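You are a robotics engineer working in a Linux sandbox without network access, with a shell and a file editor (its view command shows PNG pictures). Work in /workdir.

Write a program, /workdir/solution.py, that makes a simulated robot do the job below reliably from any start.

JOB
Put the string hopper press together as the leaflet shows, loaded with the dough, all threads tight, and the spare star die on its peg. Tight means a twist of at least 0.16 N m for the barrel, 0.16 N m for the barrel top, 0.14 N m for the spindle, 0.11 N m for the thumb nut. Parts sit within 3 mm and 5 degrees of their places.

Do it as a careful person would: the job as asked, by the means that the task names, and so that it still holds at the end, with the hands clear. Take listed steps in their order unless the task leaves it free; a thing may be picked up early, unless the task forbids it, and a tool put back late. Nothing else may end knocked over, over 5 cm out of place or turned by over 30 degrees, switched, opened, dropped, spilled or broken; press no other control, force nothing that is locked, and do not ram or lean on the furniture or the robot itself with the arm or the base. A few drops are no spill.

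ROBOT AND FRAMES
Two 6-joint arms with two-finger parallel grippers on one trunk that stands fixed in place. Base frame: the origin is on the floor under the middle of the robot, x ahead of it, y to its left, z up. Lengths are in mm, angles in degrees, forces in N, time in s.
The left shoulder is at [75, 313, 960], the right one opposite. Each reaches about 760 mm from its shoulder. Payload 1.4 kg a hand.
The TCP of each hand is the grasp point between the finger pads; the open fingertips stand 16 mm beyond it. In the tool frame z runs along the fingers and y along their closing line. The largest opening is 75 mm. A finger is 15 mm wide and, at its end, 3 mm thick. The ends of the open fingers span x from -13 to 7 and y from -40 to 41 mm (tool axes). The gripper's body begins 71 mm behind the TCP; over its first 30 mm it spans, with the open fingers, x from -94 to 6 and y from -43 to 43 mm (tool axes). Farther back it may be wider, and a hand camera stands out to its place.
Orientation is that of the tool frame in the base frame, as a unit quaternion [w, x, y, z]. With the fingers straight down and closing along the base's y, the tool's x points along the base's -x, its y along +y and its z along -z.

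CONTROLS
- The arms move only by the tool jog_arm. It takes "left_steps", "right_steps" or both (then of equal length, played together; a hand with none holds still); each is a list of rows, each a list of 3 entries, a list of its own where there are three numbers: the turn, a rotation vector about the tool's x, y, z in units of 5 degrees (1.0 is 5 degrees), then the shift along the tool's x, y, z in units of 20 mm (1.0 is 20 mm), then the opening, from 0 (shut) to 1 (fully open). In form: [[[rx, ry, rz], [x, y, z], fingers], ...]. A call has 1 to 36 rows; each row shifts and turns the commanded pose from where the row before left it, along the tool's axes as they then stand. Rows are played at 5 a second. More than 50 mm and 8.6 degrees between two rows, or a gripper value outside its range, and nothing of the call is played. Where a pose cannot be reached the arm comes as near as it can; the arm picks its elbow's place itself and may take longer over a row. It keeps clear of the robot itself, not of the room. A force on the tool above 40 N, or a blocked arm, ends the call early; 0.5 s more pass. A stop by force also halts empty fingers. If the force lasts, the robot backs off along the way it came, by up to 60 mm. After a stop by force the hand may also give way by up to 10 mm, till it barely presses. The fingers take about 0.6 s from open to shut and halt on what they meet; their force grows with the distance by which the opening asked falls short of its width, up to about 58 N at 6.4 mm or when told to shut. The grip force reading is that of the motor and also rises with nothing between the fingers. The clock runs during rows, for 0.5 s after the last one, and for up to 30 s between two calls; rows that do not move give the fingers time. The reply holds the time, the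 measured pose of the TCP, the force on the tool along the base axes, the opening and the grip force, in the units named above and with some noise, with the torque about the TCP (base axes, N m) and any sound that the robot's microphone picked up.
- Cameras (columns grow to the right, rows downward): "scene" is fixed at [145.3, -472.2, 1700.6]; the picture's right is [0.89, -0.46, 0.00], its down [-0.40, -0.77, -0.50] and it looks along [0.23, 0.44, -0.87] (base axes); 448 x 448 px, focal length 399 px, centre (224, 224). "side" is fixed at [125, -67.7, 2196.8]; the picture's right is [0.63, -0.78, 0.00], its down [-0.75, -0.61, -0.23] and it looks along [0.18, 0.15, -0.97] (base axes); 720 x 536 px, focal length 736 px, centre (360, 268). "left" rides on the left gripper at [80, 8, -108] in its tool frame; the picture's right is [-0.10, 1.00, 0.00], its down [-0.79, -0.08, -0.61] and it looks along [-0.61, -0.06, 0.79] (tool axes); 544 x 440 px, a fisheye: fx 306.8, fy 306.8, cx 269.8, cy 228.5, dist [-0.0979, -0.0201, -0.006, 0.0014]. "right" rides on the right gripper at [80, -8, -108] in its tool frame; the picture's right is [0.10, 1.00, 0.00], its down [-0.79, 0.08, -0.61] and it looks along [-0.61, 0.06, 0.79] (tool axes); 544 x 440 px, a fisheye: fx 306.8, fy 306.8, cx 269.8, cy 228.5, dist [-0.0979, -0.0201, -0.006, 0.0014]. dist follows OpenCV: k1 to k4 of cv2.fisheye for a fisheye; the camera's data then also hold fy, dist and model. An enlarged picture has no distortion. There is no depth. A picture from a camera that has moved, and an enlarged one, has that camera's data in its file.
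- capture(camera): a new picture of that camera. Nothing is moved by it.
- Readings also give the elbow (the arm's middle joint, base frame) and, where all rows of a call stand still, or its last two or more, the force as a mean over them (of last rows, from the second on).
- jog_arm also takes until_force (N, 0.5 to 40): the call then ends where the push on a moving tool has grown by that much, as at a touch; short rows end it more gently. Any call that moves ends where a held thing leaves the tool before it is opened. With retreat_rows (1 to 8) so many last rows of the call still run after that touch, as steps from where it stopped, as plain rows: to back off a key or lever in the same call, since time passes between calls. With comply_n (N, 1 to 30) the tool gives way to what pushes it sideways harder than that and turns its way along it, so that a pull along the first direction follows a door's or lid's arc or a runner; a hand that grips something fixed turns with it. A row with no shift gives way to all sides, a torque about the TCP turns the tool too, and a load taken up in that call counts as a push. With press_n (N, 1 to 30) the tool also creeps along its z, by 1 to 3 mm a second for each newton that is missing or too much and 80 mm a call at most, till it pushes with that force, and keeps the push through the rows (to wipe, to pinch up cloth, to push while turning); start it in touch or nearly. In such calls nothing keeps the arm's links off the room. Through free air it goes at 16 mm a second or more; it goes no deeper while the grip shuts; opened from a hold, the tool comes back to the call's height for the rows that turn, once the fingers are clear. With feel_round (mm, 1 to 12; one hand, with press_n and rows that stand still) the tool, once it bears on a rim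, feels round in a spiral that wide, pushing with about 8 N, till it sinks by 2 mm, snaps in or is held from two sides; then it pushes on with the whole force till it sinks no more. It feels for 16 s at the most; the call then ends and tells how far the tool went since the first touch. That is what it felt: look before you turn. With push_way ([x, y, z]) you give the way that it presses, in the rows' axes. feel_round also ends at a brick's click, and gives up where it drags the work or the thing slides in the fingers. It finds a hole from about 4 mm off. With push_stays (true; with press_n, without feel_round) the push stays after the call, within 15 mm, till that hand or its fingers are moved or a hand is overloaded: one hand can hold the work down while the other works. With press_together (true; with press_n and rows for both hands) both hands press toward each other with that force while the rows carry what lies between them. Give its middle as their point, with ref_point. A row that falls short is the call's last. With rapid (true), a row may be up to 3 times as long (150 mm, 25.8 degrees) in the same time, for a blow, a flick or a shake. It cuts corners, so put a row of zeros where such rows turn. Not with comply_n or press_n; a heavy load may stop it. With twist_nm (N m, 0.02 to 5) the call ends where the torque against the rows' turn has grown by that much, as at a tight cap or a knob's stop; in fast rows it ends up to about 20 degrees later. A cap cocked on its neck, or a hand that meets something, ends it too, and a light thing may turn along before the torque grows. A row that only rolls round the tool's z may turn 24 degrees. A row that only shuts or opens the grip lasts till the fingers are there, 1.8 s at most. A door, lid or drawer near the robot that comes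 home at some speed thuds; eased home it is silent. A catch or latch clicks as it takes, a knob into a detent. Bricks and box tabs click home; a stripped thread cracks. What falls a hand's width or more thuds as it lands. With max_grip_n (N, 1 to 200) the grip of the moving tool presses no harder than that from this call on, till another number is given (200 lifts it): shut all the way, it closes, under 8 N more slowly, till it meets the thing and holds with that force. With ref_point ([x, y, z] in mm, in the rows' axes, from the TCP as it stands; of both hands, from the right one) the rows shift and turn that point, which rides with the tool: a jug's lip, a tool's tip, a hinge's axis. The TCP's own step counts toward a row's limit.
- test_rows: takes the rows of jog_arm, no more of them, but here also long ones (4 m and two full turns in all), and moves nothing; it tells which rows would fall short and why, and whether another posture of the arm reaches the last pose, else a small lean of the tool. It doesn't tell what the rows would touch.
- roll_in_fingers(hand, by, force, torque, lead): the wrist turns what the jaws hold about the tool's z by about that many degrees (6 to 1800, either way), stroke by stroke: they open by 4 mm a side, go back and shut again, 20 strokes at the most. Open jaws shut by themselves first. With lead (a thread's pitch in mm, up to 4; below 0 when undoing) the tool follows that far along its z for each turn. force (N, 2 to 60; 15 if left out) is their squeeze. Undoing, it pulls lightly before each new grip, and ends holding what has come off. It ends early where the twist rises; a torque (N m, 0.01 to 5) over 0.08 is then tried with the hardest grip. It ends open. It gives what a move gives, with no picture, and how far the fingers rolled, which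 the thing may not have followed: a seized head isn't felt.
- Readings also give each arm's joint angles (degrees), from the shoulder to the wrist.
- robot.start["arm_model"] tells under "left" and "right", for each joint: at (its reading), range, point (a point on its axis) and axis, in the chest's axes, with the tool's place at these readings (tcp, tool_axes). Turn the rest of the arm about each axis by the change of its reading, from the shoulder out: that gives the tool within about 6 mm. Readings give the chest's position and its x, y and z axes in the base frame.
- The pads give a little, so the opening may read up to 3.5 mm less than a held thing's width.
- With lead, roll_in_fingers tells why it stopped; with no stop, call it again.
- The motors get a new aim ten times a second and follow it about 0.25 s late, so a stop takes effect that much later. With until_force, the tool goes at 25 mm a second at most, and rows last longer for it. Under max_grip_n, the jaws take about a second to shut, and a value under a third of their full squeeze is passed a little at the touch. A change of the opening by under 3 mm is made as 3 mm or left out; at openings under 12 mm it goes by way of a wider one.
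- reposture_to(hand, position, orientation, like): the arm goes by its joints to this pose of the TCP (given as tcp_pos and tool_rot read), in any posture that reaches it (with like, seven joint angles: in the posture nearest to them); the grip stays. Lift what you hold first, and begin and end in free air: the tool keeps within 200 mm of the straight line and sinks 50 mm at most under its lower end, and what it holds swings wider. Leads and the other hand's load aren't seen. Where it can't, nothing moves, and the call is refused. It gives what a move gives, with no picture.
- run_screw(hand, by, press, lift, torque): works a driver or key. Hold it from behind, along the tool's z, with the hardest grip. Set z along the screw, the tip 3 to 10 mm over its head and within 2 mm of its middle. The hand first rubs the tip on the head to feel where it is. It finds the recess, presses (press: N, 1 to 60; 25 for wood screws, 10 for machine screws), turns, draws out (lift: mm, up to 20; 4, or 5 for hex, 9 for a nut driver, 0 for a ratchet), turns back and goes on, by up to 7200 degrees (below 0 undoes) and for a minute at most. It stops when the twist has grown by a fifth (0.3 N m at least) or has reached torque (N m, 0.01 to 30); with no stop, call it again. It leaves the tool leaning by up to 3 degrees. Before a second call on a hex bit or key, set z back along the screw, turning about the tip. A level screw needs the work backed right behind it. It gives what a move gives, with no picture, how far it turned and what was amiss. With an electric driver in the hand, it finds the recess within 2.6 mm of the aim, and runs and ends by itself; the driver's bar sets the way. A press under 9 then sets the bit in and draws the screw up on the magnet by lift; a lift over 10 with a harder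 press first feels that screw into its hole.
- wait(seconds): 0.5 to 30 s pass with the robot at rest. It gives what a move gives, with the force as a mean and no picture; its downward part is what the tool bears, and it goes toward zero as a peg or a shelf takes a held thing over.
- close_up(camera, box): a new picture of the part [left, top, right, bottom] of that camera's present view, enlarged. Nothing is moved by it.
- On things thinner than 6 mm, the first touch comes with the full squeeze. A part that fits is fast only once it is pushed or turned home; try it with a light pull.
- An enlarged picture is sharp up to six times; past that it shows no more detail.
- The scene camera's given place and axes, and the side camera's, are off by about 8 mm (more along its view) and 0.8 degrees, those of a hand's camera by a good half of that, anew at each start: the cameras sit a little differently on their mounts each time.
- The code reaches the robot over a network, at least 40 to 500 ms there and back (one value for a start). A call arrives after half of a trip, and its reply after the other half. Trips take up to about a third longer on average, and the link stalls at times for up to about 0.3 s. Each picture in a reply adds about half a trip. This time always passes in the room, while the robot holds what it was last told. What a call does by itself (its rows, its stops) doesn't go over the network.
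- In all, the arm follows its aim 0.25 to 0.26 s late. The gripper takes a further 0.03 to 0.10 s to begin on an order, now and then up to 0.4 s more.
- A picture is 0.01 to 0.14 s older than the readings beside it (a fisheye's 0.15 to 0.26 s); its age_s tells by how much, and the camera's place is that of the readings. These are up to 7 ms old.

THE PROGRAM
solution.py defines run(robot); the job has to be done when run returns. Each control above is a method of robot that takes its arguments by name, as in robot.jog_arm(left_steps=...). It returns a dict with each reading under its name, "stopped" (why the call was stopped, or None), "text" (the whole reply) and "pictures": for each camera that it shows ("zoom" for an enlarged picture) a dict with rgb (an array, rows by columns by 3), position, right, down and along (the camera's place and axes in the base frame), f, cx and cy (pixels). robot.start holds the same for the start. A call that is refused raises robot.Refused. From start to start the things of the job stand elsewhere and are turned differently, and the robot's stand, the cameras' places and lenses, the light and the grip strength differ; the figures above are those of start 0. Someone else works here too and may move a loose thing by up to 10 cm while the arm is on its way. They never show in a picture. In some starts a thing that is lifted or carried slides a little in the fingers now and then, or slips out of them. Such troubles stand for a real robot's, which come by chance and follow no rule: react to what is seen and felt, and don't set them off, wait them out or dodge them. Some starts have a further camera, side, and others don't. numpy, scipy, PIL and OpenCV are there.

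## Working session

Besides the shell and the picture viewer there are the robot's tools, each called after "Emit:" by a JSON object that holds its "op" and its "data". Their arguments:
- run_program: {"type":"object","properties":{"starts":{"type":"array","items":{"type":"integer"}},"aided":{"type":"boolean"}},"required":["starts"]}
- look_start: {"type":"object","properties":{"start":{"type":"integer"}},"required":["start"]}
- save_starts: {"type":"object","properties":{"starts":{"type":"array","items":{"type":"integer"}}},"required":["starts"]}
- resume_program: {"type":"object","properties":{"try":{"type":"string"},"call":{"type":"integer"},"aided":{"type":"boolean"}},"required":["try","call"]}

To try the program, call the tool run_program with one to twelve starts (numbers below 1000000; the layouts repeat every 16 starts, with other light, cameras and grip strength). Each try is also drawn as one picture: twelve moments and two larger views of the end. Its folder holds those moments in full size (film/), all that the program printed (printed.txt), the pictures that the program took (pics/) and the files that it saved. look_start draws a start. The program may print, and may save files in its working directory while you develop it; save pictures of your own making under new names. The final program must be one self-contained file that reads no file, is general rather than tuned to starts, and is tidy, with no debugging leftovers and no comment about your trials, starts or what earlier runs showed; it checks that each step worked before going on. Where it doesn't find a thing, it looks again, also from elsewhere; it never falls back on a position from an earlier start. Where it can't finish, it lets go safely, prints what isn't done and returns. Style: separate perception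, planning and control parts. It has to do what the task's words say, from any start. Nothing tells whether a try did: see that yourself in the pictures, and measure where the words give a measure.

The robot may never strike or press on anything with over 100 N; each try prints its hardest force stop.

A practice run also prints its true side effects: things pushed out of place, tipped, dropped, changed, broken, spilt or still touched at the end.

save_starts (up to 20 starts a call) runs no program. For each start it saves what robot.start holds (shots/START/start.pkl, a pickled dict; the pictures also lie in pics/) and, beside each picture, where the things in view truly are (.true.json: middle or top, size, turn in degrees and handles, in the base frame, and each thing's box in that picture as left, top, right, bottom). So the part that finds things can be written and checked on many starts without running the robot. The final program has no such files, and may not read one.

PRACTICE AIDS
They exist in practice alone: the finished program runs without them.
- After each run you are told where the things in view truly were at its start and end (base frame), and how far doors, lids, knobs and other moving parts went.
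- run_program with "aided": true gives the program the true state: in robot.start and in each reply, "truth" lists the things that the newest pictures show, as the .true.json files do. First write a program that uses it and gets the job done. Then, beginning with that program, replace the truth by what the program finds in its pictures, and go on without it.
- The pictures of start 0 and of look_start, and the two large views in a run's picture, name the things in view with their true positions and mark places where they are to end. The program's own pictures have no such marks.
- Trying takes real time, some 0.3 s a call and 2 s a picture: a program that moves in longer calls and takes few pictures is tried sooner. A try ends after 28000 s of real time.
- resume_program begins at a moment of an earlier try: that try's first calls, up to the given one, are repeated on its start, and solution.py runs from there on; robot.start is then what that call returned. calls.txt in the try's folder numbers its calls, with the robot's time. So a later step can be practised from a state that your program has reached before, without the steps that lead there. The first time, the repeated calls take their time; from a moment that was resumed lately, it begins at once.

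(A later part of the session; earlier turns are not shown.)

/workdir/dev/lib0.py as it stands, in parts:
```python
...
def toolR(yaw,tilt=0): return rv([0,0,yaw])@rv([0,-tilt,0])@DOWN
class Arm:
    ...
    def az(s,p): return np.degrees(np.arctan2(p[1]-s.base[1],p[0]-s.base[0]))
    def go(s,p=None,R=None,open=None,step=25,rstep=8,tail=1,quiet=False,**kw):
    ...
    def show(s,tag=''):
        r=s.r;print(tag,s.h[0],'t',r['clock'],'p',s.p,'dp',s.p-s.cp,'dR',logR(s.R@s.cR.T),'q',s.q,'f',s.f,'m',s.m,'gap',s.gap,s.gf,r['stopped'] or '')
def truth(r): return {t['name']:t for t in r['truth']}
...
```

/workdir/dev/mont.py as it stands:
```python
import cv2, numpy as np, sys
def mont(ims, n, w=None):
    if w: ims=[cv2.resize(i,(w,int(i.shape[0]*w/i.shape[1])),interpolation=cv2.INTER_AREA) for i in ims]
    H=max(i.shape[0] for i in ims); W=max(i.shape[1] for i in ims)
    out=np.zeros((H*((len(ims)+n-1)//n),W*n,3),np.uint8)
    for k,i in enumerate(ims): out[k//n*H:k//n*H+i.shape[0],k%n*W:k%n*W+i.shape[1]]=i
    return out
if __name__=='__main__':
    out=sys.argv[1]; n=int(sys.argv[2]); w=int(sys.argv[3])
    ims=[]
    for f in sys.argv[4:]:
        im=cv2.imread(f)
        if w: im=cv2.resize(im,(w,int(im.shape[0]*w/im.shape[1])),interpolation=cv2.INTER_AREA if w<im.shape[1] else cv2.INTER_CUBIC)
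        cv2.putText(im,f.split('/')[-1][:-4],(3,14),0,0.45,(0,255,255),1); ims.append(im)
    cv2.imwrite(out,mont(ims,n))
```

Emit:
{"op": "run_program", "data": {"starts": [0], "aided": true}}

```text
start 0: the program ran to its end; ended at 141 s after 141 calls; force stops 0; side effects: none; picture: runs/004_start0/film.png
truly, at the start (base frame, mm): press stand middle [520.0, 114.0, 761.0], turned 172.0 degrees; brass die middle [444.0, 320.0, 735.0], turned -93.0 degrees; star die middle [449.0, 424.0, 735.0], turned -93.0 degrees; dough roll middle [569.0, 418.0, 751.0], turned -93.0 degrees; piston middle [403.0, -112.0, 736.0], turned -83.0 degrees; cross handle middle [483.0, -152.0, 731.0], turned -83.0 degrees; barrel middle [556.0, -93.0, 765.0], turned -83.0 degrees; barrel top middle [590.0, 335.0, 742.0], turned -64.0 degrees; spindle middle [569.0, -197.0, 769.0], turned -83.0 degrees; thumb nut middle [416.0, -216.0, 736.0], turned -83.0 degrees; yellow t-shirt middle [532.0, 700.0, 742.0], its own corners (two of the hem, then the upper outer ends) [[481.0, 676.0, 723.0], [536.0, 706.0, 722.0], [565.0, 638.0, 721.0], [488.0, 815.0, 721.0]], the middle of its top edge [578.0, 735.0, 722.0], 22% lying open; parts tray middle [512.0, 376.0, 727.0], turned -93.0 degrees; parts tray middle [484.0, -162.0, 733.0], turned -83.0 degrees
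truly, at the end (base frame, mm): press stand middle [520.0, 114.0, 761.0], turned 172.0 degrees; brass die middle [444.0, 320.0, 735.0], turned -93.0 degrees; star die middle [449.0, 424.0, 735.0], turned -93.0 degrees; dough roll middle [569.0, 418.0, 751.0], turned -93.0 degrees; piston middle [403.0, -112.0, 736.0], turned -83.0 degrees; cross handle middle [483.0, -152.0, 731.0], turned -83.0 degrees; barrel middle [556.0, -93.0, 765.0], turned -83.0 degrees; barrel top middle [590.0, 335.0, 742.0], turned -64.0 degrees; spindle middle [569.0, -197.0, 769.0], turned -83.0 degrees; thumb nut middle [416.0, -216.0, 736.0], turned -83.0 degrees; parts tray middle [484.0, -162.0, 733.0], turned -83.0 degrees; parts tray middle [512.0, 376.0, 727.0], turned -93.0 degrees; yellow t-shirt middle [532.0, 700.0, 742.0], its own corners (two of the hem, then the upper outer ends) [[481.0, 676.0, 723.0], [536.0, 706.0, 722.0], [565.0, 638.0, 721.0], [488.0, 815.0, 721.0]], the middle of its top edge [578.0, 735.0, 722.0], 22% lying open
```

```bash
cd /workdir; d=$(ls -d runs/* | tail -1); python3 - $d <<'EOF'
import sys,pickle; sys.path.insert(0,'dev')
from mont import *
L=pickle.load(open(sys.argv[1]+'/log.pkl','rb'))
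ims=[]
for i,l in enumerate(L):
    im=l['zoom']['rgb'][...,::-1].copy()[::-1,::-1].copy(); cv2.putText(im,f"{i} {l['name']} {l['zoom']['f']}",(3,14),0,0.5,(0,255,255),1); ims.append(im)
cv2.imwrite('dev/m.png',mont(ims[:16],4,450));cv2.imwrite('dev/m2.png',mont(ims[16:],4,450))
EOF
```

```text
(no output)
```

View /workdir/dev/m.png

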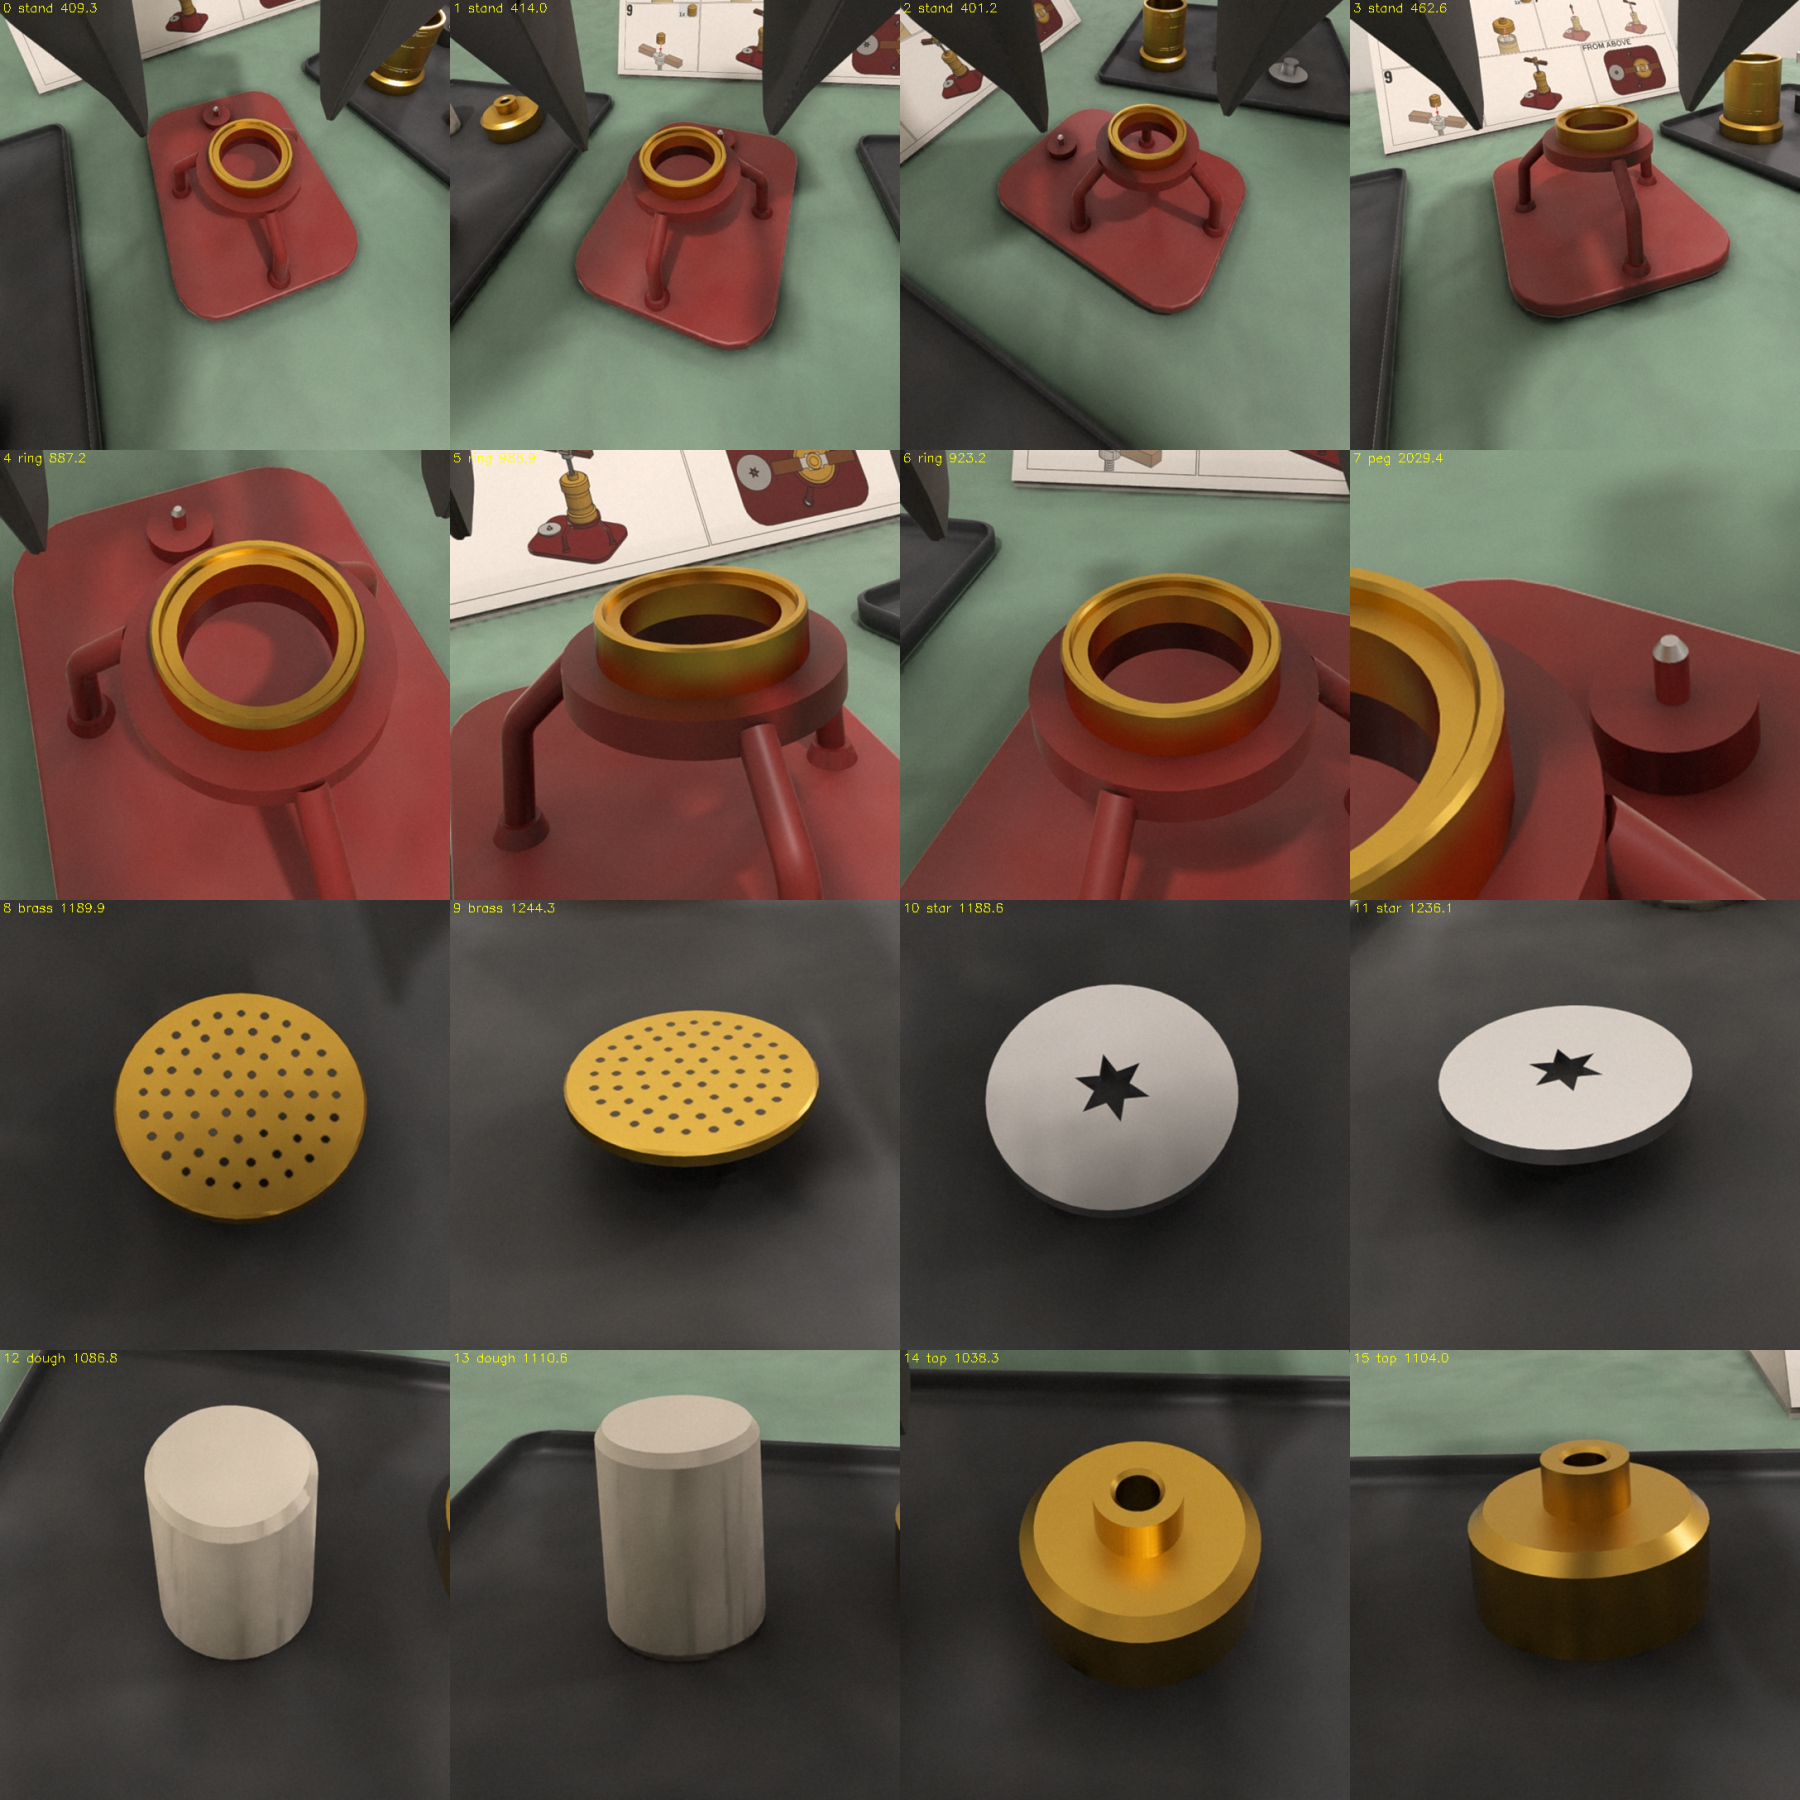

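View /workdir/dev/m2.png

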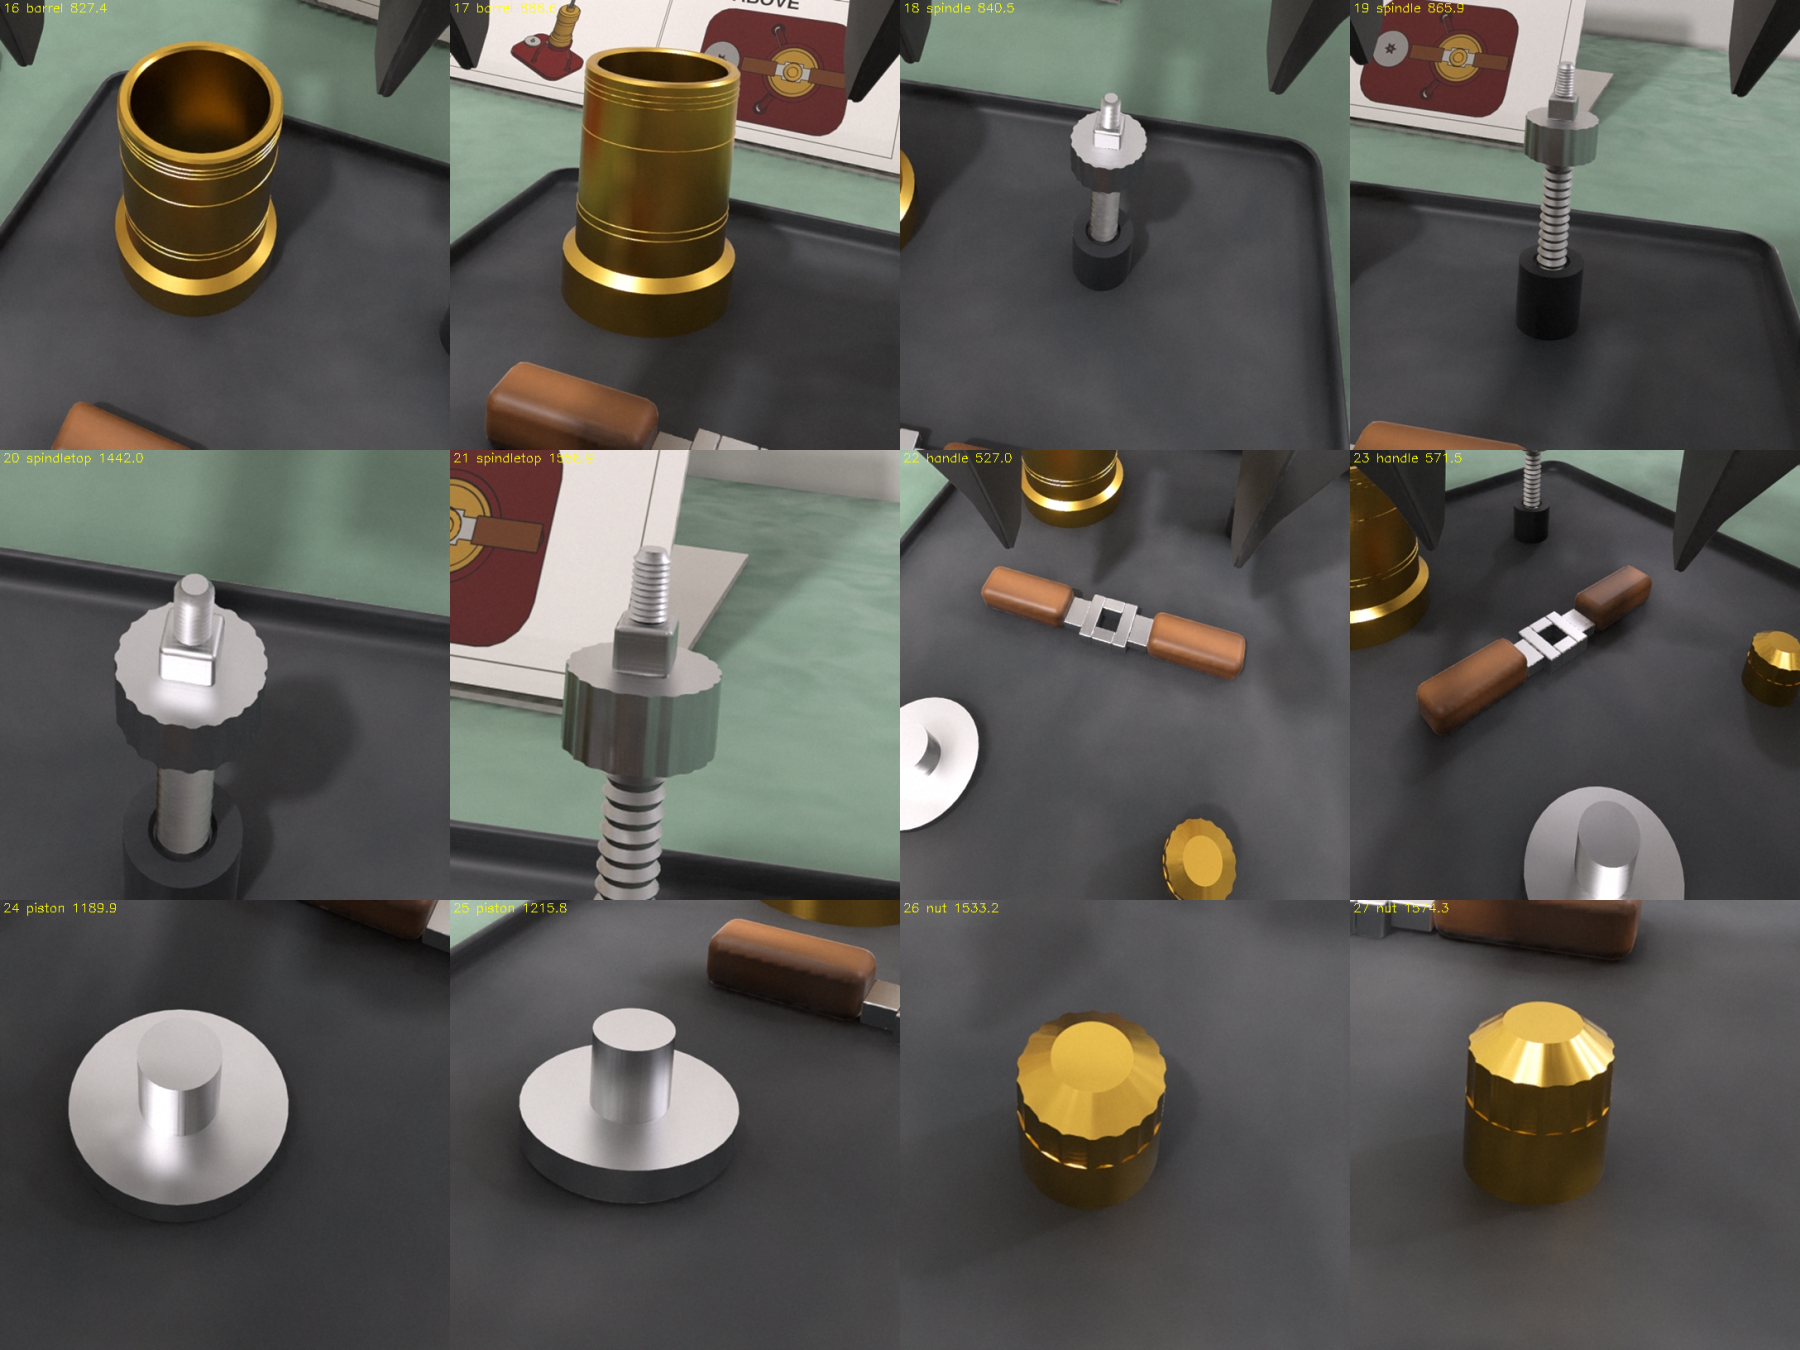

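```bash
cd /workdir; cat > dev/e3.py <<'EOF'
def run(robot):
    A=Arm(robot,'left')
    def settle(p,R,n=3):
        for i in range(n):
            A.go(A.cp+(np.array(p)-A.p),quiet=True,tail=0)
        A.show('settled')
    def st():
        t=truth(robot.capture(camera='left'))['press stand'];print('   stand',t['centre'],t['yaw'],t['tilt'])
    X=np.array([495,117.5,830]);R=toolR(A.az(X),10)
    A.go(X+[0,0,60],R,quiet=True);A.go(X,R,open=0.9,quiet=True);settle(X,R,2);st()
    A.go(A.cp+[0,0,-20],step=4,quiet=True);settle(X+[0,0,-20],R,2);st()
    A.go(open=0,tail=4,max_grip_n=50);st()
    print(robot.wait(seconds=1)['left_mean force'])
    for i in range(5):
        A.go(A.cp+[0,0,6],step=3,tail=3,quiet=True);print(A.p,A.r['left_mean force'],A.m);st()
    A.go(A.cp+[-130,0,0],toolR(A.az(X+[-130,0,0]),10),step=10,tail=3);st()
    A.go(A.cp+[0,0,-30],step=3,tail=3);st()
    A.go(open=1,tail=3,quiet=True);A.go(A.cp+[0,0,100],quiet=True);st()
EOF
cat dev/lib0.py dev/e3.py > solution.py
```

```text
(no output)
```

Emit:
{"op": "run_program", "data": {"starts": [0], "aided": true}}

```text
start 0: the program ran to its end; ended at 37 s after 29 calls; force stops 0; side effects: none; picture: runs/005_start0/film.png
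truly, at the start (base frame, mm): press stand middle [520.0, 114.0, 761.0], turned 172.0 degrees; brass die middle [444.0, 320.0, 735.0], turned -93.0 degrees; star die middle [449.0, 424.0, 735.0], turned -93.0 degrees; dough roll middle [569.0, 418.0, 751.0], turned -93.0 degrees; piston middle [403.0, -112.0, 736.0], turned -83.0 degrees; cross handle middle [483.0, -152.0, 731.0], turned -83.0 degrees; barrel middle [556.0, -93.0, 765.0], turned -83.0 degrees; barrel top middle [590.0, 335.0, 742.0], turned -64.0 degrees; spindle middle [569.0, -197.0, 769.0], turned -83.0 degrees; thumb nut middle [416.0, -216.0, 736.0], turned -83.0 degrees; yellow t-shirt middle [532.0, 700.0, 742.0], its own corners (two of the hem, then the upper outer ends) [[481.0, 676.0, 723.0], [536.0, 706.0, 722.0], [565.0, 638.0, 721.0], [488.0, 815.0, 721.0]], the middle of its top edge [578.0, 735.0, 722.0], 22% lying open; parts tray middle [512.0, 376.0, 727.0], turned -93.0 degrees; parts tray middle [484.0, -162.0, 733.0], turned -83.0 degrees
truly, at the end (base frame, mm): press stand middle [408.0, 121.0, 761.0], turned 170.0 degrees; brass die middle [444.0, 320.0, 735.0], turned -93.0 degrees; star die middle [449.0, 424.0, 735.0], turned -93.0 degrees; dough roll middle [569.0, 418.0, 751.0], turned -93.0 degrees; piston middle [403.0, -112.0, 736.0], turned -83.0 degrees; cross handle middle [483.0, -152.0, 731.0], turned -83.0 degrees; barrel middle [556.0, -93.0, 765.0], turned -83.0 degrees; barrel top middle [590.0, 335.0, 742.0], turned -64.0 degrees; spindle middle [569.0, -197.0, 769.0], turned -83.0 degrees; thumb nut middle [416.0, -216.0, 736.0], turned -83.0 degrees; parts tray middle [512.0, 376.0, 727.0], turned -93.0 degrees; parts tray middle [484.0, -162.0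, 733.0], turned -83.0 degrees
settled l t 7.8 p [494.  117.5 827.6] dp [-1.3 -0.7  7. ] dR [-0.47 -0.21 -0.21] q [22.7 50.7 65.7 53.1 89.7 -0.2] f [-5.7  3.5  0.7] m [-0.01 -0.02 -0.04] gap 68.0 0.0 
   stand [520.0, 114.0, 761.0] 172.0 0
settled l t 11.6 p [495.9 117.  809. ] dp [ 3.7 -3.   7.8] dR [-0.72 -0.87 -0.23] q [22.7 51.8 68.  49.1 89.7 -0.2] f [ 6.  -3.2  2.9] m [-0.03  0.09 -0.02] gap 68.0 0.0 
   stand [520.0, 114.0, 761.0] 172.0 0
 l t 14.1 p [494.8 114.4 808.6] dp [ 2.6 -5.6  7.4] dR [-1.28 -0.76 -0.28] q [22.8 51.7 68.4 48.7 89.  -0.1] f [ 5.4 -2.6  3.3] m [-0.11  0.24 -0.01] gap 53.1 47.5 
   stand [520.0, 114.0, 761.0] 172.0 0
[5.23, -2.12, 2.65]
[494.7 114.6 808.9] [2.54, -0.91, -0.19] [-0.12  0.14 -0.01]
   stand [520.0, 114.0, 761.0] 172.0 0
[494.6 114.9 809.4] [2.53, -1.04, -2.31] [-0.16  0.11  0.  ]
   stand [520.0, 114.0, 761.0] 172.0 0
[493.9 115.3 809.5] [-2.37, 0.96, -4.98] [-0.2  -0.06  0.01]
   stand [520.0, 114.0, 761.0] 172.0 0
[493.4 115.6 809.9] [-2.44, 0.85, -7.39] [-0.25  0.    0.01]
   stand [520.0, 114.0, 761.0] 172.0 0
[493.3 115.5 810.5] [-6.23, 2.91, -10.72] [-0.24 -0.09 -0.04]
   stand [520.0, 114.0, 761.0] 172.0 0
 l t 29.4 p [378.2 117.7 812.4] dp [ 16.   -2.3 -18.8] dR [-1.09 -2.38  2.51] q [ 29.9  28.2 108.2  31.   90.5   1.4] f [ 10.   -1.8 -11.5] m [-0.43  0.1   0.25] gap 53.5 49.4 
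   stand [408.0, 120.0, 762.0] 170.0 1
 l t 32.9 p [379.4 117.7 809.3] dp [17.2 -2.3  8.1] dR [-1.2  -2.72  2.6 ] q [ 29.8  28.5 108.7  29.9  90.6   1.4] f [ 8.1 -0.6  2.5] m [-0.64  0.49  0.26] gap 53.6 49.0 
   stand [408.0, 121.0, 761.0] 170.0 0
   stand [408.0, 121.0, 761.0] 170.0 0
```

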